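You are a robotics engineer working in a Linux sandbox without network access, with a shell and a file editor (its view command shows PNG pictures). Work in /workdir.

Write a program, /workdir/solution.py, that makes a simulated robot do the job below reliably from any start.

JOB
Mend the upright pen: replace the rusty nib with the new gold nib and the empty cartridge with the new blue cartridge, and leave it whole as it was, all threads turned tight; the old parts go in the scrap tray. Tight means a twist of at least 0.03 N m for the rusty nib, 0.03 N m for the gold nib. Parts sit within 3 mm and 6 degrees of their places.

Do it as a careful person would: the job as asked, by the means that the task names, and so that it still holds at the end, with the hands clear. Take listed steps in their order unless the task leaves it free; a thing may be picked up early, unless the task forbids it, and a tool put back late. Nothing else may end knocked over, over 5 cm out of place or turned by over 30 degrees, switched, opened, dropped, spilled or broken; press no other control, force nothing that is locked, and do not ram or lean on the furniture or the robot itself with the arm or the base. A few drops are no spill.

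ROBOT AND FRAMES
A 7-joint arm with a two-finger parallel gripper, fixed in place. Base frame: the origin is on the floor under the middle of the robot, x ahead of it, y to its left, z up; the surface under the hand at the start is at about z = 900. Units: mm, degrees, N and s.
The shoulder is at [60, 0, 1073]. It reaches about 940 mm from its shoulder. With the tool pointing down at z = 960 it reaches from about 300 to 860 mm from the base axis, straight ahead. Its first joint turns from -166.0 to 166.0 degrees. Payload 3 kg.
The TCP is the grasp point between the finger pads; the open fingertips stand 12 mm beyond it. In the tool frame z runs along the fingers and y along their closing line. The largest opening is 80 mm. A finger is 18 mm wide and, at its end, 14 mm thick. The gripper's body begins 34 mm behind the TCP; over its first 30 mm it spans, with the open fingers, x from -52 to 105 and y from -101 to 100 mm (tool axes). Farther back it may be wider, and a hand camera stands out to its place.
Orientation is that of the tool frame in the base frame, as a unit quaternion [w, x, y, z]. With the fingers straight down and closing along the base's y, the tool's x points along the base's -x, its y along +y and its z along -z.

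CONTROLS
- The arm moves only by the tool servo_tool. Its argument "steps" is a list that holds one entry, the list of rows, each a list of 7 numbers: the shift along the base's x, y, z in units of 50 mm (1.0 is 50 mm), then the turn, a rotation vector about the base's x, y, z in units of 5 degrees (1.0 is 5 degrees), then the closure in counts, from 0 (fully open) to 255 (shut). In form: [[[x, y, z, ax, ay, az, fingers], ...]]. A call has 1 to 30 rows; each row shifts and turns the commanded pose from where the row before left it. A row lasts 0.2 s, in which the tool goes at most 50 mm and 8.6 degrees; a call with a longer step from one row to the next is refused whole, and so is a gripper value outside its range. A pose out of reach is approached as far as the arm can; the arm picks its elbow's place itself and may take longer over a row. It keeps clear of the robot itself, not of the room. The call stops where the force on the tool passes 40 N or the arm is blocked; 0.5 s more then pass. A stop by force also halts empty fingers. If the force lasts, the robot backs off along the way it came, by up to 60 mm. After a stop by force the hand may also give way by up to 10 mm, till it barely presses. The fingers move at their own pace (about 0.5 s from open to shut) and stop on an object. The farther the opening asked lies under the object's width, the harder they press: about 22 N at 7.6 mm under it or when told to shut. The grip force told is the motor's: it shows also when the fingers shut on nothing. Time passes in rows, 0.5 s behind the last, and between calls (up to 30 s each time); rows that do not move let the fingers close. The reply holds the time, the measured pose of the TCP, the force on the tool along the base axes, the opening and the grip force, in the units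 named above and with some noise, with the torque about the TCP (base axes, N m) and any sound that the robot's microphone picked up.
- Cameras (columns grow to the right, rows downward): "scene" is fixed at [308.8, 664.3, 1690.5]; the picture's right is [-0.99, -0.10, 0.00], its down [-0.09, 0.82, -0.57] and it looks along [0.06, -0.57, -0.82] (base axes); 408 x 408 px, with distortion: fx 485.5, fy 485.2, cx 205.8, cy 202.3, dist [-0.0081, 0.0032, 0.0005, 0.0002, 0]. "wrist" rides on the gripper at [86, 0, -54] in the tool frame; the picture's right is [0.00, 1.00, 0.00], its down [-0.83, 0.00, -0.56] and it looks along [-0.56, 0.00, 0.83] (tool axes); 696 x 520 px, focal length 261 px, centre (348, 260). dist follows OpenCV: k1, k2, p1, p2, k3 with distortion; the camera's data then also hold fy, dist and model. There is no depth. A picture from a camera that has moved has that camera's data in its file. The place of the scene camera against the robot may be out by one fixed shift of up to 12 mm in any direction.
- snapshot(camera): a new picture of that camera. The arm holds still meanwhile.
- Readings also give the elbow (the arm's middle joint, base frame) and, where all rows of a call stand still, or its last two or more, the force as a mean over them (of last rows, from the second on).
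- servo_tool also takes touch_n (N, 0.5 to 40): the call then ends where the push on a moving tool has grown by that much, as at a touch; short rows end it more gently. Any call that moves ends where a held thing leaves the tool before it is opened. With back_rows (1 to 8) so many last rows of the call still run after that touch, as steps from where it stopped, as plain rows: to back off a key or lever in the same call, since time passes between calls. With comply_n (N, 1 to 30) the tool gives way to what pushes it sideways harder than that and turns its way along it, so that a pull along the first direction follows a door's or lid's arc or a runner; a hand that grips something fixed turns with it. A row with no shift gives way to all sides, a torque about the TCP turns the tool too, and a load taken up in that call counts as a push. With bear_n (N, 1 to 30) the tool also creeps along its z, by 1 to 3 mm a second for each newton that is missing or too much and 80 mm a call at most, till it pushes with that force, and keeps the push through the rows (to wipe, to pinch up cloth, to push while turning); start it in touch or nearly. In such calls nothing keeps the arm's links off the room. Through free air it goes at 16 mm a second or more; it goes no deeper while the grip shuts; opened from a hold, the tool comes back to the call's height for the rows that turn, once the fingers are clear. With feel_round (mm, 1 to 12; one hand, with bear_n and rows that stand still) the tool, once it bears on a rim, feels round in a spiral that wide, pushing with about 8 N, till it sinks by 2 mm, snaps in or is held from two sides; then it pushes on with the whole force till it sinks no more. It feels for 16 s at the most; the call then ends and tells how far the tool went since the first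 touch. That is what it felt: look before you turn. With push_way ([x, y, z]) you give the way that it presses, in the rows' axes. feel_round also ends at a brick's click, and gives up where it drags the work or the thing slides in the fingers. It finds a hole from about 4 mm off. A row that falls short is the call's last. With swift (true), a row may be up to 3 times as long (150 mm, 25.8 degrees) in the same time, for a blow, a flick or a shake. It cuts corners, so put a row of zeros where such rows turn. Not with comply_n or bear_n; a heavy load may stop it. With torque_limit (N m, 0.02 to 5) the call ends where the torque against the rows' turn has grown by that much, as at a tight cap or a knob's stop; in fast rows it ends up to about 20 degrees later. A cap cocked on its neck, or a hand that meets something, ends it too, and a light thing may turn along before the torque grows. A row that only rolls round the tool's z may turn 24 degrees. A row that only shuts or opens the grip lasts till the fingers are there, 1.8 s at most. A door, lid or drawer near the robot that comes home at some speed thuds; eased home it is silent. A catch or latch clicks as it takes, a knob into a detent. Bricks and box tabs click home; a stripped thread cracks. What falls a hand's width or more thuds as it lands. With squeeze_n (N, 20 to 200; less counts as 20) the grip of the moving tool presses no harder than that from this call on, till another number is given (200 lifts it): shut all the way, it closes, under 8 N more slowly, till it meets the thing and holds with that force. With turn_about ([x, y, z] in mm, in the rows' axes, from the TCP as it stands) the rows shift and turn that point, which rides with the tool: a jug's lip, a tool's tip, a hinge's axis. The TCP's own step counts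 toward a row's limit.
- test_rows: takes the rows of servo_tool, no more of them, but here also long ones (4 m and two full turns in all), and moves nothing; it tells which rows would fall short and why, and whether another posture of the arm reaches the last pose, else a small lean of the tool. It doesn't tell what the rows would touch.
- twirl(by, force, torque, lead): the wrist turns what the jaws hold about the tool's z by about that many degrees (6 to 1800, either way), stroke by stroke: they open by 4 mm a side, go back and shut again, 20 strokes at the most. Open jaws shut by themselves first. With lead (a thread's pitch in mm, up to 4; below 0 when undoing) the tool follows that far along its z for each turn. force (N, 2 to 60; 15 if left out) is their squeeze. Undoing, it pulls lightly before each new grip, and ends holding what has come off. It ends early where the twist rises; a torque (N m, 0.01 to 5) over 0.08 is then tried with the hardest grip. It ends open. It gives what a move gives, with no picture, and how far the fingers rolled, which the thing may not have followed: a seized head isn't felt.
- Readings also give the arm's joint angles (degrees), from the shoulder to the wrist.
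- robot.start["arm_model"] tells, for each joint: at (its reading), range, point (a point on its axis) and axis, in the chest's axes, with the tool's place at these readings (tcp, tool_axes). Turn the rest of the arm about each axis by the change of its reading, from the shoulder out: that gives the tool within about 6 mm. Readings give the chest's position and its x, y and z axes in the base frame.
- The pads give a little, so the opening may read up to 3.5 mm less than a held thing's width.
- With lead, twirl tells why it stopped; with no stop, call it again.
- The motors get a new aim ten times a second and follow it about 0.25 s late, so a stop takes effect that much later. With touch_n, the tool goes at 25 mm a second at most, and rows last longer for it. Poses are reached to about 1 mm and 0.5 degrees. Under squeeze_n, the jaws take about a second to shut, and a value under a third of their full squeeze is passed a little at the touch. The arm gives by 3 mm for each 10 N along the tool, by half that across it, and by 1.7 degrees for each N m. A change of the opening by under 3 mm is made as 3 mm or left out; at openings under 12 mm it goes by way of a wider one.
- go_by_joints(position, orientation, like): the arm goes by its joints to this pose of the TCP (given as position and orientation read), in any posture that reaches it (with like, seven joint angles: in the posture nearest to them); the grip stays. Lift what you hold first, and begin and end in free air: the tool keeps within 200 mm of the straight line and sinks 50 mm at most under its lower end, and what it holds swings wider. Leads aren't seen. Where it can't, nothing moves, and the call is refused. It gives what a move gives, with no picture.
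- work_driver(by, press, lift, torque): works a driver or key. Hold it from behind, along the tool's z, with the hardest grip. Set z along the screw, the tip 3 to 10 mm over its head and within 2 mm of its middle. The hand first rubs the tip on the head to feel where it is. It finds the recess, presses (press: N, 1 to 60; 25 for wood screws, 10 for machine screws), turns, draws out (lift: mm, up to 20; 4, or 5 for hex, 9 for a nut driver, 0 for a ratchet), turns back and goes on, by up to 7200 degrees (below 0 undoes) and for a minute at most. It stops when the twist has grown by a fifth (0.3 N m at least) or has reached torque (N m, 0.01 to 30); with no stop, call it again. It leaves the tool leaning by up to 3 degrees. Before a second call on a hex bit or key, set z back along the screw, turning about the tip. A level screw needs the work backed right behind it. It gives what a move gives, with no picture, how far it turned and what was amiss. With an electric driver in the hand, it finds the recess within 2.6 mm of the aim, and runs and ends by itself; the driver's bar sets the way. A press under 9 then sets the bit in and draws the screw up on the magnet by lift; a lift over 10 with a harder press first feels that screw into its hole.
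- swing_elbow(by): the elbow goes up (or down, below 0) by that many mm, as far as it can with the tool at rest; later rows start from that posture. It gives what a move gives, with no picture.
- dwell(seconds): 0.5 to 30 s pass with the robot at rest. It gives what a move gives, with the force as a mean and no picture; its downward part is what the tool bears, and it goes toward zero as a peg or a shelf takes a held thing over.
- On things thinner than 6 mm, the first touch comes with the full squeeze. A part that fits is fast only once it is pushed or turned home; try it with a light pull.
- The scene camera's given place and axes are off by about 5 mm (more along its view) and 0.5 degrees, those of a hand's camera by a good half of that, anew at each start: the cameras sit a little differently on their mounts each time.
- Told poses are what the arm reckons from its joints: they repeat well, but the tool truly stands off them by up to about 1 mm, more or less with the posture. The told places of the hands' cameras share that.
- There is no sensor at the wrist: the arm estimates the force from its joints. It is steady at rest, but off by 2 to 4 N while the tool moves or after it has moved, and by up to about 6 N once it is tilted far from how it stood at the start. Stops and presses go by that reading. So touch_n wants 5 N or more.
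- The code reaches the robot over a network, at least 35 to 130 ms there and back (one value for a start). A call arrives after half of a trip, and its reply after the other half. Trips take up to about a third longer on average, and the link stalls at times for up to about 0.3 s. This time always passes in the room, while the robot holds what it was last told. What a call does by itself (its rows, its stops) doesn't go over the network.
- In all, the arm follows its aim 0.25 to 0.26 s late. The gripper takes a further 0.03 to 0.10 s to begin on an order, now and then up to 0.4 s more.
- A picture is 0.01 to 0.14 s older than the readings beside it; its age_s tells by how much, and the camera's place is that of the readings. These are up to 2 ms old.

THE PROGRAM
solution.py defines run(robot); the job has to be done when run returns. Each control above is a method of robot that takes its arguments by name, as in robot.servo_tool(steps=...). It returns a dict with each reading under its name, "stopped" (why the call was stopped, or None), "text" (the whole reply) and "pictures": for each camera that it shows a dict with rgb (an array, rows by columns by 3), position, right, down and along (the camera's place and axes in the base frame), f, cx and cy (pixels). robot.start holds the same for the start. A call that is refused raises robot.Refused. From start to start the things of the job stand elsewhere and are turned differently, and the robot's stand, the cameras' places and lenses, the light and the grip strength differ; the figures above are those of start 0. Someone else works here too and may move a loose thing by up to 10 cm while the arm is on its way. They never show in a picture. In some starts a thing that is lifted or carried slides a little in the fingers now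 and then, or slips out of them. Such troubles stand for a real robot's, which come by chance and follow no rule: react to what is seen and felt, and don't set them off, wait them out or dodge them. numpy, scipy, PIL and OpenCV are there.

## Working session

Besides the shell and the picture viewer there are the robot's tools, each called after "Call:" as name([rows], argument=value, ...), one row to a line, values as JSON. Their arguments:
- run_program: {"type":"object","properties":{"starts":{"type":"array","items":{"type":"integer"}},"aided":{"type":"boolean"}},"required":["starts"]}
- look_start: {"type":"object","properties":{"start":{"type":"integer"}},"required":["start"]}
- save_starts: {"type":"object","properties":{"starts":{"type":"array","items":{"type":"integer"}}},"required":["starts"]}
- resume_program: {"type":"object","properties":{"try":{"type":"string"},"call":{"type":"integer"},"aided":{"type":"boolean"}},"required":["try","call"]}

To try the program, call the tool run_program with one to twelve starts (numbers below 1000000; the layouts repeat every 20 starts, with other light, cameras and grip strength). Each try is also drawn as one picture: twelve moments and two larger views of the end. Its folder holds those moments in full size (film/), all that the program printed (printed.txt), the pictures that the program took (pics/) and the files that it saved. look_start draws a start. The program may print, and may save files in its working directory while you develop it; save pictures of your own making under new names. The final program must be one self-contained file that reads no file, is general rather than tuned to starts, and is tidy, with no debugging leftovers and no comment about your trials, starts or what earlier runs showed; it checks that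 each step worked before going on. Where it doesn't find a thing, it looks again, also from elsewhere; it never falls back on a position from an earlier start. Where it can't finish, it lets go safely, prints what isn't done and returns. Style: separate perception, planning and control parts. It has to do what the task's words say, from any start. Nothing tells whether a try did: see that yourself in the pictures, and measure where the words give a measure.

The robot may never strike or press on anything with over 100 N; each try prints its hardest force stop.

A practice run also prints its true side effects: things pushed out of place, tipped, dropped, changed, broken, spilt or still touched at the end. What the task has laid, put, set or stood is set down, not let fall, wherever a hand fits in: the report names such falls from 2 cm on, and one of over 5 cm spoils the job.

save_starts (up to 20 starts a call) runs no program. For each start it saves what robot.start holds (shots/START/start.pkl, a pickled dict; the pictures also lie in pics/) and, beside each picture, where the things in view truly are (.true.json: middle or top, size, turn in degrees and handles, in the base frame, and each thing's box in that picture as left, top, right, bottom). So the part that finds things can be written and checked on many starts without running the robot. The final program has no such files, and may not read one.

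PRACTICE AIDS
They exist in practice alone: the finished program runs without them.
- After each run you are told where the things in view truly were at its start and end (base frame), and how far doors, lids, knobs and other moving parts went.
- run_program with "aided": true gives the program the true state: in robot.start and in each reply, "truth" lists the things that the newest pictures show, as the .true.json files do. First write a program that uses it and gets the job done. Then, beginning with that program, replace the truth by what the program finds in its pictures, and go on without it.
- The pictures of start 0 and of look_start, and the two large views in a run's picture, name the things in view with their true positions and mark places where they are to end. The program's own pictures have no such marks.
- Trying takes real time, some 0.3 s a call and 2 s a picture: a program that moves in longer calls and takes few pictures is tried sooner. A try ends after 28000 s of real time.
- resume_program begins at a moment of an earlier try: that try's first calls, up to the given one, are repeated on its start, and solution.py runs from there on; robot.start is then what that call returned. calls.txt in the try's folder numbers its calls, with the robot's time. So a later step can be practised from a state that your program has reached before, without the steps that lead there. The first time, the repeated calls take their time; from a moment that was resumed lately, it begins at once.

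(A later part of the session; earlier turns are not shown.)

```bash
cd /workdir && ls runs/038_start1 && cat runs/038_start1/printed.txt | head -50 && wc -l src/*.py && tail -80 runs/038_start1/trace.txt
```

```text
calls.txt
film
film.png
pics
printed.txt
shots.pkl
solution.py
trace.txt
Stopped: the rusty nib did not get into the tray. Not done: scrapping the rusty nib, scrapping the empty cartridge, fitting the blue cartridge, screwing the gold nib tight, putting the cap on.
  124 src/a_head.py
  219 src/b_see.py
   68 src/c_plan.py
  152 src/d_arm.py
  415 src/e_job.py
  978 total
    #58 servo t 96.4 [420.2, 360.2, 1009.0] F [-1.22, 0.29, 0.09] w 11.9
  < grip True
    #59 snap [420.2, 360.2, 1009.0] 
  < band 971.25
  > lean 7 4 8
    #60 servo t 98.0 [422.6, 365.2, 1009.0] F [-3.62, -1.31, -0.44] w 11.9
    #61 servo t 99.2 [422.6, 365.6, 1009.0] F [-4.83, -3.91, -0.55] w 11.9
    #62 servo t 100.3 [423.0, 366.0, 1009.1] F [-7.77, -7.5, 2.9] w 11.9
  < lean 5.50
  #63 servo t 104.1 [423.4, 365.8, 1009.3] F [-5.2, -5.7, 2.1] w 11.5
  > straighten
    #64 servo t 105.5 [420.2, 359.1, 1009.3] F [-1.2, 1.5, 2.0] w 11.5
  > regrip rusty nib -240.00 1009.17
    #65 servo t 106.6 [419.7, 359.0, 1009.0] F [-1.02, 1.09, -0.25] w 25.5
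    #66 servo t 109.4 [419.4, 359.3, 1009.1] F [-1.1, 1.4, 1.8] w 25.5
    #67 servo t 110.4 [419.4, 359.3, 1009.1] F [-1.1, 1.4, 1.6] w 25.5
    #68 servo t 111.3 [420.4, 359.0, 1008.9] F [-1.6, 1.4, 1.6] w 25.5
    #69 servo t 112.3 [419.4, 360.1, 1009.1] F [-1.2, 0.6, 1.6] w 25.5
    #70 servo t 113.2 [420.4, 359.3, 1008.9] F [-1.7, 1.1, 1.2] w 25.5
    #71 servo t 114.2 [419.2, 360.1, 1010.1] F [-1.3, 0.6, 0.7] w 25.5
    #72 servo t 115.2 [420.4, 359.3, 1008.9] F [-2.0, 1.0, 0.7] w 25.5
    #73 servo t 116.8 [420.4, 359.3, 1009.0] F [-2.13, 0.91, 0.89] w 12.2
  > lean 7 5.50 8
    #74 servo t 118.3 [423.9, 365.1, 1009.0] F [-3.44, -4.94, 2.15] w 12.2
    #75 servo t 119.7 [424.1, 365.3, 1008.9] F [-6.66, -8.13, 2.61] w 12.2
  < lean 6.25
  #76 servo t 123.5 [422.7, 365.1, 1009.5] F [-10.0, -9.8, 5.1] w 11.9
  > straighten
    #77 servo t 124.8 [418.7, 359.6, 1009.1] F [-1.4, 0.5, 0.6] w 11.9
  > regrip rusty nib -240.00 1009.83
    #78 servo t 126.0 [418.8, 359.6, 1009.1] F [-1.21, 0.57, 0.41] w 25.9
    #79 servo t 128.8 [418.4, 359.8, 1008.8] F [0.9, 0.2, 1.6] w 25.9
    #80 servo t 129.7 [419.7, 359.8, 1009.7] F [0.4, 0.6, 0.7] w 25.9
    #81 servo t 131.3 [419.6, 359.8, 1009.8] F [0.47, 0.45, 0.79] w 12.2
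  > lean 7 6.25 8
    #82 servo t 133.1 [423.6, 365.6, 1009.6] F [-6.43, -7.97, 2.33] w 12.2
  < lean 6.25
  #83 servo t 136.8 [423.1, 365.7, 1010.0] F [-6.4, -9.8, 5.0] w 12.2
  > straighten
    #84 servo t 138.2 [420.4, 359.6, 1010.2] F [-1.0, 0.7, 2.0] w 12.2
  > regrip rusty nib -240.00 1010.50
    #85 servo t 139.4 [420.4, 359.7, 1010.2] F [-0.47, 0.41, 1.66] w 26.2
    #86 servo t 142.1 [419.9, 359.7, 1009.9] F [-1.2, -0.1, 0.7] w 26.2
    #87 servo t 143.7 [419.9, 359.8, 1009.9] F [-1.35, 0.02, 1.14] w 11.9
  > lean 7 6.25 8
    #88 servo t 145.5 [423.1, 366.2, 1009.7] F [-8.39, -10.0, 3.24] w 11.9
  < lean 6.25
  #89 servo t 149.2 [423.4, 365.8, 1010.2] F [-9.4, -10.0, 4.9] w 11.9
  > straighten
    #90 servo t 150.6 [420.1, 359.5, 1010.2] F [-0.9, 2.6, 0.8] w 11.5
  > regrip rusty nib -240.00 1011.17
    #91 servo t 151.8 [419.9, 359.5, 1010.1] F [-1.16, 1.68, 1.31] w 25.5
    #92 servo t 154.5 [420.1, 359.0, 1009.9] F [-1.5, -0.4, 1.1] w 25.5
    #93 servo t 155.5 [419.9, 360.6, 1011.0] F [-1.4, -0.7, 0.2] w 25.5
    #94 servo t 156.5 [419.8, 359.9, 1010.6] F [-1.7, -0.5, 0.8] w 25.5
    #95 servo t 158.1 [419.9, 359.9, 1010.6] F [-1.76, -0.51, 0.92] w 12.2
  > lean 7 6.25 8
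    #96 servo t 159.8 [423.1, 366.2, 1010.8] F [-6.55, -8.6, 4.12] w 12.2
  < lean 6.25
  #97 servo t 163.6 [424.2, 367.4, 1011.2] F [-4.0, -1.5, 3.5] w 11.5
  #98 servo t 164.7 [424.7, 368.3, 1014.3] F [-2.9, 0.5, 0.5] w 11.5
  > straighten
    #99 servo t 166.1 [419.5, 359.4, 1014.2] F [-0.7, 1.3, 0.9] w 11.5
  #100 servo t 167.1 [419.4, 359.5, 1022.6] F [-0.6, 0.1, 0.0] w 11.5
    #101 snap [419.4, 359.5, 1022.6] rusty nib [420, 360, 1022] y9.0 t3; empty cartridge [419, 359, 962] y-86.0 t0; pen barrel [420, 359, 943] y-90.0 t1
  < band 973.75
  > lift rusty nib
    #102 servo t 168.6 [419.0, 359.3, 1065.0] F [0.3, 0.9, -0.5] w 11.5
  > scrap 20
    > measure_tray
      #103 servo t 171.1 [418.9, 203.8, 1064.0] F [-0.58, 1.17, 0.36] w 11.5
      #104 snap [418.9, 203.8, 1064.0] rusty nib [419, 204, 1064] y8.0 t3; empty cartridge [420, 360, 962] y-86.0 t1; pen barrel [420, 360, 943] y-90.0 t0
      > find_tray [V] [419.7, 204.1, 0.0]
        < spot_tray [[416.7, 210.1, 0.0],87]
    #105 servo t 173.2 [425.2, 233.9, 1063.7] F [-0.19, -0.5, 0.37] w 11.5
    #106 servo t 175.0 [425.0, 234.3, 1063.5] F [0.8, 1.9, 0.3] w 11.5
    #107 servo t 177.1 [424.8, 235.0, 953.0] F [-1.2, 0.8, 0.5] w 11.5
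    #108 servo t 178.2 [425.5, 234.6, 949.8] F [-1.3, 1.1, 0.7] w 11.5 out of reach, approached as far as the arm can: row 2 (row 2: joint 6 at its end (1 is at the shoulder); short by 5.0 mm and 0.0 d
> stand_clear
  #109 servo t 180.4 [424.3, 234.2, 1134.8] F [2.1, -0.1, -2.1] w 11.5
```

```bash
cd /workdir && cat src/a_head.py src/c_plan.py src/d_arm.py
```

```text
"""Mend the upright pen: new cartridge and gold nib in, the old ones into the scrap tray.

Units are mm, degrees, N and N m. Positions are in the robot's base frame unless a name says "tool".
The barrel stands loosely in its stand, so whenever a part has to be pulled or turned against it,
the hand leans the pen until the barrel binds in the stand's bore.
"""
from dataclasses import dataclass

import cv2
import numpy as np
from scipy.ndimage import map_coordinates
from scipy.optimize import least_squares
from scipy.spatial.transform import Rotation


class Trouble(Exception):
    """A step of the job could not be done."""


# ---------------------------------------------------------------------------------------------
# Sizes of the things
# ---------------------------------------------------------------------------------------------

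@dataclass(frozen=True)
class Rod:
    """A stretch of an upright round thing as the camera sees it; with no length, the rim of a hole."""
    colour: str
    radius: float
    low: float
    high: float


@dataclass(frozen=True)
class Part:
    """A part of the pen. It is gripped at hang above its foot; home is the foot's height in the pen."""
    name: str
    colour: str
    width: float
    length: float
    hang: float
    home: float


BENCH = 900.0
STAND_TOP = BLOCK_TOP = BENCH + 30
PIVOT = BENCH + 21                      # the pen leans about this height in the stand's bore
MOUTH = BENCH + 80                      # top of the barrel
TRAY_FLOOR, TRAY_RIM = BENCH + 4, BENCH + 18
TRAY_HALF = np.array([61.0, 46.0])
THREAD_TURN = 1080.0                    # from the nib's first catch to its seat

CAP = Part("cap", "red", 17, 74, 60, MOUTH)
OLD_NIB = Part("rusty nib", "dark", 12, 65, 33.5, BENCH + 75)
NEW_NIB = Part("gold nib", "dark", 12, 65, 34.5, BENCH + 75)
OLD_CARTRIDGE = Part("empty cartridge", "pale", 7, 72, 68.5, BENCH + 26)
NEW_CARTRIDGE = Part("blue cartridge", "blue", 7, 72, 68, BENCH + 26)

CAPPED_PEN = Rod("red", 8.5, MOUTH + 8, MOUTH + 62)
BARREL = Rod("red", 7.1, STAND_TOP + 6, STAND_TOP + 32)


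@dataclass(frozen=True)
class Seat:
    """A hole in the spares block, this far along it, and how it looks with and without its part."""
    along: float
    floor: float
    filled: Rod
    empty: Rod


SEATS = {
    CAP: Seat(45, BENCH + 6, Rod("red", 8.5, BLOCK_TOP + 6, BLOCK_TOP + 42), Rod("dark", 9.4, BLOCK_TOP, BLOCK_TOP)),
    NEW_CARTRIDGE: Seat(0, BENCH + 5, Rod("blue", 3.3, BLOCK_TOP + 6, BLOCK_TOP + 38),
                        Rod("dark", 4.3, BLOCK_TOP, BLOCK_TOP)),
    NEW_NIB: Seat(-45, BENCH + 25, Rod("dark", 6, BLOCK_TOP + 5, BLOCK_TOP + 20), Rod("dark", 5, BLOCK_TOP, BLOCK_TOP)),
}

FINGERTIP = 12.3                        # beyond the TCP
FINGERTIP_ROW = 315                     # the hand shows below this row of the wrist camera's picture


# ---------------------------------------------------------------------------------------------
# Geometry
# ---------------------------------------------------------------------------------------------

UP = np.array([0.0, 0.0, 1.0])


def turn(vector):
    """Rotation matrix of a rotation vector in degrees."""
    return Rotation.from_rotvec(np.asarray(vector, float), degrees=True).as_matrix()


def turn_between(first, second):
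    """Rotation vector in degrees, about the base axes, that takes one orientation to another."""
    return Rotation.from_matrix(second @ first.T).as_rotvec(degrees=True)


def heading(angle):
    """Level unit vector at this angle from the base's x."""
    return np.array([np.cos(np.radians(angle)), np.sin(np.radians(angle)), 0.0])


def bearing(vector):
    """Angle of a vector's level part from the base's x."""
    return float(np.degrees(np.arctan2(vector[1], vector[0])))


def wrapped(angle, period=360.0):
    return (angle + period / 2) % period - period / 2


def at_height(point, z):
    return np.array([point[0], point[1], z], float)


def apart(first, second):
    """Level distance."""
    return np.linalg.norm((first - second)[..., :2], axis=-1)


def hand_frame(yaw, pitch=0.0):
    """Tool axes with the fingers down, pitched about the closing line so that the camera rises."""
    return turn(UP * yaw) @ turn([0, pitch, 0]) @ np.diag([-1.0, 1.0, -1.0])


# ---------------------------------------------------------------------------------------------
# Planning
# ---------------------------------------------------------------------------------------------

YAW_RANGE = (-108, 198)                 # of the hand, from the direction in which the arm points
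LAY_PITCH = 45.0


def post(place, radius, top):
    """Rows of x, y, z, radius: balls that fill an upright obstacle."""
    return np.array([[place[0], place[1], z, radius] for z in np.arange(top - radius / 2, BENCH, -6.0)])


def clearance(pos, rot, opening, balls):
    """Least distance between the hand and the obstacles."""
    reach = opening / 2
    boxes = np.array([[[-10, -reach - 15, -12], [10, reach + 15, FINGERTIP]],
                      [[-13, -reach - 26, -34], [13, reach + 26, -12]],
                      [[-52, -101, -130], [105, 101, -34]],
                      [[-75, -110, -300], [105, 110, -130]]])
    local = ((balls[:, :3] - pos) @ rot)[:, None]
    outside = np.maximum(np.maximum(boxes[:, 0] - local, local - boxes[:, 1]), 0)
    return float((np.linalg.norm(outside, axis=2) - balls[:, 3:]).min())


def yaw_choices(side):
    return side + np.arange(YAW_RANGE[0], YAW_RANGE[1] + 1, 3.0)


def choose_yaw(pos, side, opening, balls, wish, clip=None):
    """The yaw nearest to wish that leaves the hand room at pos, and keeps the pads off a cap's clip."""
    def cost(yaw):
        room = clearance(pos, hand_frame(yaw), opening, balls)
        on_clip = 0 if clip is None else max(0, abs(wrapped(yaw - clip, 180)) - 25)
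        return 3 * max(0, 14 - room) + 30 * max(0, 4 - room) + 2 * on_clip + abs(yaw - wish) / 30

    yaw = min(yaw_choices(side), key=cost)
    if clearance(pos, hand_frame(yaw), opening, balls) <= 0:
        raise Trouble("the hand has no room where it has to work")
    return yaw


def laying_arc(part, hang, middle, yaw):
    """TCP places from where the slanting part's foot meets the tray's floor to where it nearly lies."""
    foot = at_height(middle, TRAY_FLOOR + part.width / 2) - heading(yaw) * part.length / 2
    flattest = np.degrees(np.arcsin(min(26 / hang, np.sin(np.radians(LAY_PITCH)))))
    slopes = np.radians(np.linspace(90 - LAY_PITCH, flattest, 8))
    return [foot + hang * (heading(yaw) * np.cos(slope) + UP * np.sin(slope)) for slope in slopes]


def laying_plans(part, hang, tray, aside, side, balls):
    """Yaws and arcs that lay a part into the tray, this far from its middle, the best first.

    The wrist leans out the way that the yaw points, so yaws toward the far side of the bench come last.
    """
    middle, angle = tray
    plans = []
    for yaw in side + np.arange(YAW_RANGE[0], YAW_RANGE[1] + 1, 9.0):
        arc = laying_arc(part, hang, middle + heading(angle) * aside, yaw)
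        ends = middle + heading(angle) * aside + np.outer([-1, 1], heading(yaw)) * (part.length / 2 + part.width)
        inside = (TRAY_HALF - np.abs((ends - middle) @ turn(UP * angle))[:, :2]).min()
        room = min(clearance(pos, hand_frame(yaw, LAY_PITCH), part.width + 14, balls) for pos in (arc[0], arc[-1]))
        if inside > 0 and room > 8:
            outward = max(0, np.cos(np.radians(yaw - side)))
            plans.append((max(0, 25 - room) + max(0, 8 - inside) + 12 * outward, yaw, arc))
    return [plan[1:] for plan in sorted(plans, key=lambda plan: plan[0])]

# ---------------------------------------------------------------------------------------------
# Control: the arm
# ---------------------------------------------------------------------------------------------

class Arm:
    """Turns poses into servo rows and keeps track of the commanded pose, which rows build on."""

    ROW_MM, ROW_DEG, MAX_ROWS = 50.0, 5.0, 30

    def __init__(self, robot):
        self.robot = robot
        self.closure = 0
        self.heard = ""
        self.shoulder = np.add(robot.start["chest position"], robot.start["arm_model"]["point"][0])
        self.take(robot.start)
        self.aim_here()

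    def take(self, reply):
        self.reply = reply
        self.pos = np.array(reply["position"], float)
        w, x, y, z = reply["orientation"]
        self.rot = Rotation.from_quat([x, y, z, w]).as_matrix()
        self.force = np.array(reply.get("mean force", reply["wrist_force"]), float)
        self.width = reply["width"]
        self.heard += " ".join(line for line in reply["text"].splitlines() if line.startswith("heard"))

    def aim_here(self):
        self.aim_pos, self.aim_rot = self.pos.copy(), self.rot.copy()

    def side(self, point):
        """Direction in which a point lies from the shoulder."""
        return bearing(point - self.shoulder)

    @property
    def yaw(self):
        """The hand's turn about the vertical, counted through the whole range of the last joint."""
        rough = self.side(self.pos) - self.reply["joint angles"][6]
        return rough + wrapped(bearing(self.aim_rot[:, 1]) - 90 - rough)

    def follow(self, poses, rest=0, **options):
        """One row for each pose, then rows at rest. Tells whether nothing stopped the arm."""
        rows = []
        for pos, rot in poses:
            shift, twist = (pos - self.aim_pos) / self.ROW_MM, turn_between(self.aim_rot, rot) / self.ROW_DEG
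            rows.append([*map(float, shift), *map(float, twist), self.closure])
            self.aim_pos, self.aim_rot = np.array(pos, float), rot
        rows += [[0.0] * 6 + [self.closure]] * rest
        for first in range(0, len(rows), self.MAX_ROWS):
            self.take(self.robot.servo_tool(steps=[rows[first:first + self.MAX_ROWS]], **options))
            if self.reply["stopped"] or "out of reach" in self.reply["text"]:
                self.aim_here()
                return False
        return True

    def line(self, pos=None, rot=None, step=25.0, start=None):
        """Poses along a straight line from the commanded pose (or from start)."""
        pos0, rot0 = start or (self.aim_pos, self.aim_rot)
        shift = np.zeros(3) if pos is None else pos - pos0
        twist = np.zeros(3) if rot is None else turn_between(rot0, rot)
        count = int(np.ceil(max(np.linalg.norm(shift) / step, np.linalg.norm(twist) / 8, 1e-6)))
        return [(pos0 + shift * k / count, turn(twist * k / count) @ rot0) for k in range(1, count + 1)]

    def move(self, pos=None, rot=None, step=25.0, rest=0, **options):
        return self.follow(self.line(pos, rot, step), rest, **options)

    def shift(self, by, step=25.0, rest=0, **options):
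        return self.move(self.aim_pos + by, None, step, rest, **options)

    def roll(self, angle, advance=0.0, step=15.0):
        """Turn about the tool's own axis (anticlockwise from above) while backing along it."""
        pos, rot, axis = self.aim_pos, self.aim_rot, -self.aim_rot[:, 2]
        count = max(1, int(np.ceil(abs(angle) / step)))
        return self.follow([(pos + axis * advance * k / count, turn(axis * angle * k / count) @ rot)
                            for k in range(1, count + 1)])

    def twirl(self, angle, torque):
        """Tighten what the jaws hold, and let go. Tells whether the twist rose to this torque."""
        self.take(self.robot.twirl(by=angle, force=60, torque=torque, lead=1.0))
        self.aim_here()
        self.closure = int(round(255 * (1 - self.width / 80)))
        return "rose to the torque" in str(self.reply["stopped"])

    def can_reach(self, yaw, poses):
        """Whether the arm could turn to this yaw on its way to the first pose and go on through the others."""
        rows, (pos, rot) = [], (self.aim_pos, self.aim_rot)
        for k, (next_pos, next_rot) in enumerate(poses):
            twist = turn_between(rot, next_rot) if k else UP * (yaw - self.yaw)
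            rows.append([*map(float, (next_pos - pos) / self.ROW_MM), *map(float, twist / self.ROW_DEG), self.closure])
            pos, rot = next_pos, next_rot
        return "would fall short" not in self.robot.test_rows(steps=[rows])

    def by_joints(self, pos, yaw, like):
        x, y, z, w = Rotation.from_matrix(hand_frame(yaw)).as_quat()
        self.take(self.robot.go_by_joints(position=[*map(float, pos)], orientation=[*map(float, (w, x, y, z))],
                                          like=[*map(float, like)]))
        self.aim_here()
        if self.reply["stopped"]:
            raise Trouble("the arm was stopped on its way")

    def reach_out(self, pos, yaw):
        """Go to a pose high over the bench and stand there with the elbow upright."""
        side = self.side(pos)
        if self.can_reach(self.yaw, [(pos, self.aim_rot)]):
            self.move(pos)
        else:
            self.round_the_mast(side)
        self.by_joints(pos, yaw, [side, -10, 0, 115, 0, 77, side - yaw])

    def round_the_mast(self, side):
        """Back away from the mast on the robot's stand, fold the arm and swing it through to the front."""
        def place(angle, radius):
            return self.shoulder + heading(angle) * radius + UP * 150

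        self.shift(heading(bearing(self.pos - self.reply["elbow"]) + 90) * 150 - UP * 20)
        self.by_joints(place(190, 410) - UP * 25, 80, [120, -40, 50, 125, 35, 95, 110])
        for angle in (160, side):
            self.by_joints(place(angle, 110), angle - 90, [angle, -81, 0, 148, 0, 113, 90])

    def travel(self, pos, yaw, height):
        """Rise to this height, cross to above pos while turning to this yaw, and sink to pos."""
        height = max(height, pos[2])
        yaw0 = self.yaw
        poses = self.line(at_height(self.aim_pos, max(height, self.aim_pos[2])))
        poses += self.line(None, hand_frame(yaw0), start=poses[-1])
        start, way = poses[-1][0], at_height(pos, height) - poses[-1][0]
        count = int(np.ceil(max(np.linalg.norm(way) / 30, abs(yaw - yaw0) / 8, 1)))
        poses += [(start + way * k, hand_frame(yaw0 + (yaw - yaw0) * k)) for k in np.arange(1, count + 1) / count]
        poses += self.line(pos, start=poses[-1])
        if not self.follow(poses, rest=1):
            raise Trouble("the arm could not get to where it has to work")

    def settle(self, pos, rot, tip=0.0, within=0.35):
        """In free air, creep until the point this far along the fingers is where that pose puts it."""
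        goal = pos + rot[:, 2] * tip
        for _ in range(6):
            miss = goal - (self.pos + self.rot[:, 2] * tip)
            twist = turn_between(self.rot, rot)
            if np.linalg.norm(miss[:2]) < within and abs(miss[2]) < 1 and np.linalg.norm(twist) < 0.7:
                break
            twist = twist * (np.linalg.norm(twist) > 0.45)
            swing = np.cross(np.radians(twist), self.rot[:, 2] * tip)
            self.move(self.aim_pos + 0.8 * (miss - swing), turn(twist) @ self.aim_rot, rest=1)
        self.aim_pos, self.aim_rot = self.pos + miss, self.rot.copy()

    def open(self, width):
        self.closure = int(round(255 * (1 - width / 80)))
        self.follow([], rest=2)

    def shut(self):
        self.closure = 255
        self.follow([], rest=4)
```

```bash
cd /workdir && cat src/e_job.py dev/trace.py dev/build.sh
```

```text
# ---------------------------------------------------------------------------------------------
# Control: the job
# ---------------------------------------------------------------------------------------------

class Job:
    """The steps of the repair, and what is known about where things stand."""

    STROKE = 240.0

    def __init__(self, robot):
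        self.robot, self.arm = robot, Arm(robot)
        self.mount = np.zeros(6)
        self.pen = self.block = self.tray = self.clip = None
        self.pen_top = CAP.home + CAP.length
        self.seated = {NEW_CARTRIDGE, NEW_NIB}
        self.held, self.hang = None, 0.0

    # ---- what stands where ----

    def seat(self, part):
        middle, way = self.block
        return middle + way * SEATS[part].along

    def seat_look(self, part):
        return SEATS[part].filled if part in self.seated else SEATS[part].empty

    def obstacles(self, but=None):
        """Everything that stands up from the bench, except what stands at the place but."""
        posts = [(self.pen, 9, self.pen_top)]
        posts += [(self.pen + spoke, 10, STAND_TOP - 4) for spoke in ring(34, 0, 10)]
        posts += [(self.seat(part), part.width / 2 + 2, SEATS[part].floor + part.length) for part in self.seated]
        middle, way = self.block
        posts += [(middle + way * along + np.cross(UP, way) * aside, 9, BLOCK_TOP - 4)
                  for along in range(-58, 59, 14) for aside in (-15, 15)]
        return np.vstack([post(*entry) for entry in posts if but is None or apart(entry[0], but) > 8])

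    @property
    def cruise(self):
        """Height at which the hand and what it holds pass over everything."""
        tallest = max(self.pen_top, SEATS[NEW_NIB].floor + NEW_NIB.length)
        return max(BENCH + 165, tallest + (self.hang + 25 if self.held else FINGERTIP + 16))

    # ---- looking ----

    def look(self):
        return View(self.robot.snapshot(camera="wrist")["pictures"]["wrist"], self.mount)

    def look_from(self, place, yaws, higher=0.0):
        views = []
        for yaw in yaws:
            self.arm.travel(at_height(place, self.cruise + higher), yaw, self.cruise)
            views.append(self.look())
        return views

    def look_round(self, place, higher=0.0):
        """Views from above a place from four sides."""
        yaws = self.arm.side(place) + np.array([-90, 0, 90, 180])
        return self.look_from(place, yaws if self.arm.yaw < yaws.mean() else yaws[::-1], higher)

    def look_twice(self, place, yaw):
        """Views from above a place from two sides, the last at this yaw."""
        firsts = [first for first in (yaw - 80, yaw + 80) if YAW_RANGE[0] < first - self.arm.side(place) < YAW_RANGE[1]]
        return self.look_from(place, [min(firsts, key=lambda first: abs(first - self.arm.yaw)), yaw])

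    def find_pen(self):
        """Get a rough place on which two pictures agree, then measure the pen from above."""
        arm = self.arm
        hint = spot_pen([View(self.robot.start["pictures"]["scene"])], arm.shoulder, 850)
        guesses = [] if hint is None else [hint]
        for side in [arm.side(guess) for guess in guesses] + [50, 75, 25, 0, -25, -50, -75]:
            arm.reach_out(at_height(arm.shoulder + heading(side) * 350, BENCH + 330), side)
            pen = spot_pen([self.look()], arm.pos, 450)
            if pen is None:
                continue
            if any(apart(pen, guess) < 45 for guess in guesses):
                views = self.look_round(pen)
                pen = spot_pen(views, pen, 30)
                if pen is not None:
                    (self.pen, _), share = fit_rods(views, [CAPPED_PEN, BARREL], [pen, pen], calibrate=True)
                    self.clip = spot_clip(views, self.pen, CAP.home)
                    if share > 0.5 and self.clip is not None:
                        return views
            else:
                guesses.append(pen)
        raise Trouble("the pen was not found")

    def find_block(self, views, near):
        """Find the spares block in these views or else from higher up, and measure it from above."""
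        looks = [(SEATS[part].along, self.seat_look(part)) for part in SEATS]
        for higher in (90, 170, None):
            self.block = spot_block(views, looks, near, 330, self.pen)
            if self.block:
                views = self.look_round(self.block[0])
                self.block = spot_block(views, looks, self.block[0], 80, self.pen)
            if self.block:
                places, share = fit_rods(views, [self.seat_look(part) for part in SEATS],
                                         [self.seat(part) for part in SEATS], calibrate=True)
                self.block = places[1], heading(bearing(places[0] - places[1]))
                if share > 0.5:
                    return
            if higher:
                views = self.look_round(near, higher)
        raise Trouble("the spares block was not found")

    def find_tray(self, views, near):
        """Find the tray in these views or else from higher up."""
        for higher in (90, 170, None):
            self.tray = spot_tray(views, near, 330)
            if self.tray:
                return
            if higher:
                views = self.look_round(near, higher)
        raise Trouble("the scrap tray was not found")

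    def measure_tray(self):
        """From right above, since it may have been moved."""
        for _ in range(3):
            middle = self.tray[0]
            side = self.arm.side(middle)
            self.find_tray(self.look_from(middle, [np.clip(self.arm.yaw, side - 90, side + 180)]), middle)
            if apart(self.tray[0], middle) < 20:
                return
        raise Trouble("the scrap tray does not stay where it was seen")

    def measure_seat(self, part, clip=None):
        """Place of a seat in the block, or of the part in it, the yaw to work there at, and the views."""
        for _ in range(3):
            place = self.seat(part)
            yaw = choose_yaw(at_height(place, SEATS[part].floor + part.hang), self.arm.side(place), part.width + 14,
                             self.obstacles(but=place), self.arm.yaw, clip)
            views = self.look_twice(place, yaw)
            (found,), share = fit_rods(views, [self.seat_look(part)], [place])
            if share > 0.6 and apart(found, place) < 4:
                return found, yaw, views
            self.find_block(views, place)
        raise Trouble(f"the place of the {part.name} in the spares block was not found")

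    def measure_barrel(self, yaw):
        """The barrel has some play in the stand, so it is measured anew before anything is fitted to it."""
        for look in (lambda: self.look_twice(self.pen, yaw), lambda: self.look_round(self.pen)):
            (found,), share = fit_rods(look(), [BARREL], [self.pen])
            if share > 0.5 and apart(found, self.pen) < 4:
                self.pen = found
                return
        raise Trouble("the barrel does not stand in its stand")

    # ---- handling ----

    def holds(self, part):
        return -2.5 < self.arm.width - part.width < 1.8

    def grip(self, part, pos, yaw):
        """Come down round a standing part and shut the fingers. Tells whether they hold it."""
        arm = self.arm
        arm.open(part.width + 14)
        over = at_height(pos, pos[2] - part.hang + part.length + FINGERTIP + 10)
        arm.travel(over, yaw, self.cruise if apart(arm.pos, pos) > 5 else over[2])
        if arm.move(pos, step=5, touch_n=10):
            arm.settle(pos, hand_frame(yaw))
            arm.shut()
            if self.holds(part):
                return True
            arm.open(part.width + 14)
        arm.move(over)
        return False

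    def lift(self, part):
        """Carry the gripped part straight up, clear of everything."""
        self.held, self.hang = part, part.hang
        self.arm.move(at_height(self.arm.aim_pos, self.cruise), step=12)
        if not self.holds(part):
            raise Trouble(f"the {part.name} slipped out of the fingers")

    def release(self, part):
        self.arm.open(part.width + 14)
        self.held = None

    def lean(self, force, angle, limit):
        """Tip the gripped pen along the closing line, from this angle on, until it binds with this force."""
        arm = self.arm
        pivot, pos, rot, way = at_height(self.pen, PIVOT), arm.aim_pos, arm.aim_rot, arm.aim_rot[:, 1]
        unloaded = arm.force @ way
        while True:
            tip = turn(np.cross(UP, way) * angle)
            arm.move(pivot + tip @ (pos - pivot), tip @ rot, step=3, rest=2)
            if unloaded - arm.force @ way >= force or angle >= limit:
                return angle
            angle += 0.75

    def straighten(self):
        """Undo a lean."""
        height = PIVOT + np.linalg.norm(self.arm.aim_pos - at_height(self.pen, PIVOT))
        self.arm.move(at_height(self.pen, height), hand_frame(self.arm.yaw), step=3)

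    def band(self):
        """Height of the barrel's band; a leaning hand tips the barrel about half as far as itself."""
        return band_height(self.look(), self.pen, (UP - self.arm.aim_rot[:, 2]) / 2)

    def regrip(self, part, angle, height):
        """Let go of a part in the pen, roll back by this angle and grip it again."""
        arm = self.arm
        yaw = arm.yaw + angle
        arm.open(part.width + 14)
        arm.roll(angle, step=22)
        arm.settle(at_height(self.pen, height), hand_frame(yaw))
        arm.shut()
        if not self.holds(part):
            raise Trouble(f"the {part.name} could not be gripped again")

    def lower_into(self, place, yaw, rim, depth):
        """Lower the held part's foot past a rim by this depth; where it lands on the rim, try beside."""
        arm, rot = self.arm, hand_frame(yaw)
        start = rim + self.hang + 8
        arm.travel(at_height(place, start + 10), yaw, self.cruise if apart(arm.pos, place) > 5 else start + 10)
        for x, y in [(0, 0), (1, 0), (-1, 0), (0, 1), (0, -1), (2, 0), (-2, 0), (3.2, 0), (-3.2, 0)]:
            aim = place + rot[:, 0] * x + rot[:, 1] * y
            arm.settle(at_height(aim, start), rot, self.hang)
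            goal = rim + self.hang - depth
            arm.move(at_height(arm.aim_pos, goal), step=2, touch_n=7)
            if arm.pos[2] < goal + depth / 3:
                return
            start = arm.pos[2] + 4
            arm.move(at_height(arm.aim_pos, start))
        raise Trouble(f"the {self.held.name} does not go in")

    def push_down(self, height, force, step=1.5):
        """Sink until the push has grown to this force, expected with the TCP at this height."""
        self.arm.move(at_height(self.arm.aim_pos, height - 8 - 0.3 * force), step=step, touch_n=force)

    def press_home(self, part):
        """Press the released part's top with the shut fingertips; their height tells whether it is home."""
        arm, height = self.arm, part.home + part.length + FINGERTIP
        arm.move(at_height(self.pen, height + 22))
        arm.shut()
        for force in (20, 30):
            arm.settle(at_height(self.pen, height + 12), arm.aim_rot)
            self.push_down(height, force)
            proud = arm.pos[2] - height
            arm.move(at_height(self.pen, height + 12))
            if abs(proud) < 2:
                return
        raise Trouble(f"the {part.name} stands {proud:.1f} mm off its seat")

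    def pull_off(self, part, yaw, force, limit, stages):
        """Pull a push-fitted part off the barrel, which the lean holds back."""
        arm, pos = self.arm, at_height(self.pen, part.home + part.hang)
        for attempt in range(4):
            if not self.grip(part, pos, yaw):
                pos = pos + UP * (arm.width > part.width)
                continue
            self.lean(force + 4 * attempt, 4, limit + attempt)
            start, axis, band = arm.aim_pos, -arm.aim_rot[:, 2], self.band()
            if all(arm.move(start + axis * length, step=4) and self.band() < band + 4 for length in stages):
                self.straighten()
                if self.holds(part):
                    return
            else:
                arm.move(start, step=2, touch_n=30)
                self.straighten()
        raise Trouble(f"the {part.name} does not come off")

    def take_from_block(self, part, clip=None):
        """Lift a part out of its seat; returns the hand's yaw."""
        for _ in range(3):
            place, yaw, _ = self.measure_seat(part, clip)
            if self.grip(part, at_height(place, SEATS[part].floor + part.hang), yaw):
                self.seated.remove(part)
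                self.lift(part)
                return yaw
        raise Trouble(f"the {part.name} could not be taken from the spares block")

    def scrap(self, aside):
        """Lay the held part into the tray, this far from its middle."""
        arm, part = self.arm, self.held
        self.measure_tray()
        side = arm.side(self.tray[0])
        for yaw, arc in laying_plans(part, self.hang, self.tray, aside, side, self.obstacles()):
            over, rot = at_height(arc[0], self.cruise), hand_frame(yaw, LAY_PITCH)
            if arm.can_reach(yaw, [(over, hand_frame(yaw)), (over, rot), (arc[0], rot), (arc[-1], rot)]):
                break
        else:
            raise Trouble("the hand has no room at the scrap tray")
        arm.travel(over, yaw, self.cruise)
        arm.move(over, rot)
        arm.move(arc[0] + UP * 20, step=15)
        arm.follow(arm.line(arc[0], step=4) + [(pos, rot) for pos in arc[1:]], touch_n=15)
        if not self.holds(part) or arm.pos[2] > arc[0][2] + 12:
            raise Trouble(f"the {part.name} did not get into the tray")
        self.release(part)
        arm.move(at_height(arm.aim_pos, self.cruise), step=15)
        arm.move(None, hand_frame(yaw))

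    # ---- the steps ----

    def survey(self):
        views = self.find_pen()
        self.find_block(views, self.pen)
        self.find_tray(views, self.pen)

    def take_cap_off(self):
        arm = self.arm
        yaw = choose_yaw(at_height(self.pen, CAP.home + CAP.hang), arm.side(self.pen), 31,
                         self.obstacles(but=self.pen), arm.yaw, self.clip)
        self.pull_off(CAP, yaw, 11, 7.5, [14])
        self.pen_top = OLD_NIB.home + OLD_NIB.length
        self.lift(CAP)
        hole, parked_yaw, _ = self.measure_seat(CAP)
        self.lower_into(hole, parked_yaw, BLOCK_TOP, 16)
        self.push_down(SEATS[CAP].floor + self.hang, 6)
        self.release(CAP)
        self.seated.add(CAP)

    def unscrew_old_nib(self):
        arm, height = self.arm, OLD_NIB.home + OLD_NIB.hang
        yaw = arm.side(self.pen) - 75
        self.measure_barrel(yaw)
        if not any(self.grip(OLD_NIB, at_height(self.pen, height), yaw) for _ in range(2)):
            raise Trouble("the rusty nib could not be gripped")
        band, angle = self.band(), 4
        for stroke in range(1, 16):
            angle = self.lean(7 if stroke < 7 else 12, angle, 8 if stroke < 7 else 10)
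            arm.roll(self.STROKE, self.STROKE / 360)
            if stroke * self.STROKE > THREAD_TURN:
                arm.shift(-arm.aim_rot[:, 2] * 4, step=2)
                self.straighten()
                arm.shift(UP * 8, step=4)
                if self.band() < band + 4 and self.holds(OLD_NIB):
                    self.pen_top = OLD_CARTRIDGE.home + OLD_CARTRIDGE.length
                    self.lift(OLD_NIB)
                    return self.scrap(20)
                arm.shift(-UP * 12, step=2, touch_n=8)
            else:
                self.straighten()
            self.regrip(OLD_NIB, -self.STROKE, height + min(stroke * self.STROKE, THREAD_TURN) / 360)
        raise Trouble("the rusty nib does not come off")

    def pull_old_cartridge(self):
        yaw = np.clip(self.arm.yaw, *(self.arm.side(self.pen) + np.array([-90, 180])))
        self.measure_barrel(yaw)
        self.pull_off(OLD_CARTRIDGE, yaw, 7, 8.5, [10, 30, 58])
        self.pen_top = MOUTH
        self.lift(OLD_CARTRIDGE)
        self.scrap(-20)

    def fit_new_cartridge(self):
        yaw = self.take_from_block(NEW_CARTRIDGE)
        yaw = np.clip(yaw, *(self.arm.side(self.pen) + np.array([-90, 180])))
        self.measure_barrel(yaw)
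        self.lower_into(self.pen, yaw, MOUTH, 7)
        self.push_down(NEW_CARTRIDGE.home + self.hang, 26, step=2.5)
        self.release(NEW_CARTRIDGE)
        self.pen_top = NEW_CARTRIDGE.home + NEW_CARTRIDGE.length
        self.press_home(NEW_CARTRIDGE)

    def screw_new_nib(self):
        arm, height = self.arm, NEW_NIB.home + NEW_NIB.hang
        self.take_from_block(NEW_NIB)
        yaw = arm.side(self.pen) + 165
        self.measure_barrel(yaw)
        self.lower_into(self.pen, yaw, self.pen_top, 15)
        self.push_down(height + 3, 5, step=1)
        self.held, self.pen_top = None, NEW_NIB.home + NEW_NIB.length + 3
        angle, strokes = 4, int(THREAD_TURN // self.STROKE)
        for stroke in range(1, strokes + 1):
            angle = self.lean(3, angle, 6)
            arm.roll(-self.STROKE, -self.STROKE / 360)
            self.straighten()
            self.regrip(NEW_NIB, self.STROKE, height + (THREAD_TURN - stroke * self.STROKE) / 360)
        for attempt in range(8):
            angle = self.lean(6 + attempt, angle, min(10, 8 + attempt / 2))
            tight = arm.twirl(200, 0.055)
            self.straighten()
            if tight:
                self.pen_top = NEW_NIB.home + NEW_NIB.length
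                return
            self.regrip(NEW_NIB, yaw - arm.yaw, height)
        raise Trouble("the gold nib does not get tight")

    def put_cap_on(self):
        arm = self.arm
        place, _, views = self.measure_seat(CAP)
        clip = spot_clip(views + self.look_round(place), place, SEATS[CAP].floor)
        yaw = self.take_from_block(CAP, clip) + self.clip - clip
        yaw = min(yaw_choices(arm.side(self.pen)), key=lambda choice: abs(wrapped(choice - yaw)))
        self.measure_barrel(yaw)
        self.lower_into(self.pen, yaw, self.pen_top, 48)
        self.push_down(CAP.home + self.hang, 26)
        self.release(CAP)
        self.pen_top = CAP.home + CAP.length
        self.press_home(CAP)

    def stand_clear(self):
        self.arm.move(at_height(self.arm.aim_pos, max(self.arm.aim_pos[2], self.cruise + 70)))


def run(robot):
    job = Job(robot)
    steps = [("finding the things", job.survey),
             ("taking the cap off", job.take_cap_off),
             ("scrapping the rusty nib", job.unscrew_old_nib),
             ("scrapping the empty cartridge", job.pull_old_cartridge),
             ("fitting the blue cartridge", job.fit_new_cartridge),
             ("screwing the gold nib tight", job.screw_new_nib),
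             ("putting the cap on", job.put_cap_on)]
    for done, (_, step) in enumerate(steps):
        try:
            step()
        except (Trouble, robot.Refused) as trouble:
            print(f"Stopped: {trouble}. Not done: {', '.join(name for name, _ in steps[done:])}.")
            break
    else:
        print("The pen is mended.")
    job.stand_clear()


# ======== development tracing (never part of the final program) ========
import pickle, traceback
_run = run
LOG = open('trace.txt', 'w')
SHOTS = []
NAMES = ('pen cap', 'pen barrel', 'rusty nib', 'empty cartridge', 'gold nib', 'blue cartridge', 'spares block', 'scrap tray')
def log(*a):
    print(*a, file=LOG); LOG.flush()
def fmt(v):
    if isinstance(v, Part): return v.name
    if isinstance(v, np.ndarray): return str(np.round(v, 1).tolist()) if v.size <= 6 else 'arr'
    if isinstance(v, (float, np.floating)): return '%.2f' % v
    if isinstance(v, (list, tuple)): return '[' + ','.join(fmt(x) for x in v[:6]) + ']'
    if isinstance(v, (View, Rod)): return type(v).__name__[0]
    return str(v)
def run(robot):
    state = dict(n=0, depth=0, last={}, job=None)
    class R:
        Refused = robot.Refused
        start = robot.start
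        def __getattr__(s, k):
            f = getattr(robot, k)
            def g(**kw):
                r = f(**kw); state['n'] += k != 'test_rows'
                pad = '  ' * state['depth'] + '#%d ' % state['n']
                if k == 'snapshot':
                    j = state['job']; ch = []
                    for t in r.get('truth', []):
                        if t['name'] in NAMES and 'centre' in t:
                            d = ([int(c) for c in t['centre']], t.get('yaw'), t.get('tilt'))
                            if state['last'].get(t['name']) != d: ch.append('%s %s y%s t%s' % (t['name'], *d)); state['last'][t['name']] = d
                    log(pad + 'snap', fmt(j.arm.pos), '; '.join(ch))
                    SHOTS.append(dict(n=state['n'], pic={a: b for a, b in list(r['pictures'].values())[0].items() if a != 'rgb'}, truth=r.get('truth'), pos=j.arm.pos, rot=j.arm.rot, width=j.arm.width, mount=j.mount.copy(), held=j.held and j.held.name, hang=j.hang, pen=j.pen))
                elif k == 'test_rows':
                    if 'would' in r['text']: log(pad + 'test', r['text'][:110])
                else:
                    extra = [l for l in r['text'].split('\n') if not l.startswith(('t:', 'position', 'orientation', 'wrist_', 'width', 'grip_f', 'joint', 'elbow', 'chest', 'mean', 'stops so'))]
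                    log(pad + k[:5], 't', r['t'], r['position'], 'F', r.get('mean force', r['wrist_force']), 'w', r['width'], *[e[:130] for e in extra])
                return r
            return g
    def wrap(owner, name):
        f = getattr(owner, name) if isinstance(owner, type) else owner[name]
        def g(*a, **kw):
            if owner is Job: state['job'] = a[0]
            log('  ' * state['depth'] + '>', name, *[fmt(x) for x in a[owner is Job:]][:6]) if owner is Job and name not in ('band',) else None
            state['depth'] += 1
            try: r = f(*a, **kw)
            finally: state['depth'] -= 1
            if r is not None or owner is not Job: log('  ' * state['depth'] + '<', name, fmt(r))
            return r
        setattr(owner, name, g) if isinstance(owner, type) else owner.__setitem__(name, g)
    for n, f in list(vars(Job).items()):
        if callable(f) and n not in ('__init__', 'seat', 'seat_look', 'obstacles', 'look', 'look_from', 'look_round', 'look_twice', 'holds'): wrap(Job, n)
    for n in [n for n in globals() if n.startswith('spot_')] + ['fit_rods', 'choose_yaw']: wrap(globals(), n)
    try: _run(R())
    except Exception: traceback.print_exc(limit=-3); traceback.print_exc(file=LOG)
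    pickle.dump(SHOTS, open('shots.pkl', 'wb'))
#!/bin/sh
cd /workdir
cat src/a_head.py src/b_see.py src/c_plan.py src/d_arm.py src/e_job.py > solution.py
for f in "$@"; do cat dev/$f.py >> solution.py; done
python3 -m py_compile solution.py
```

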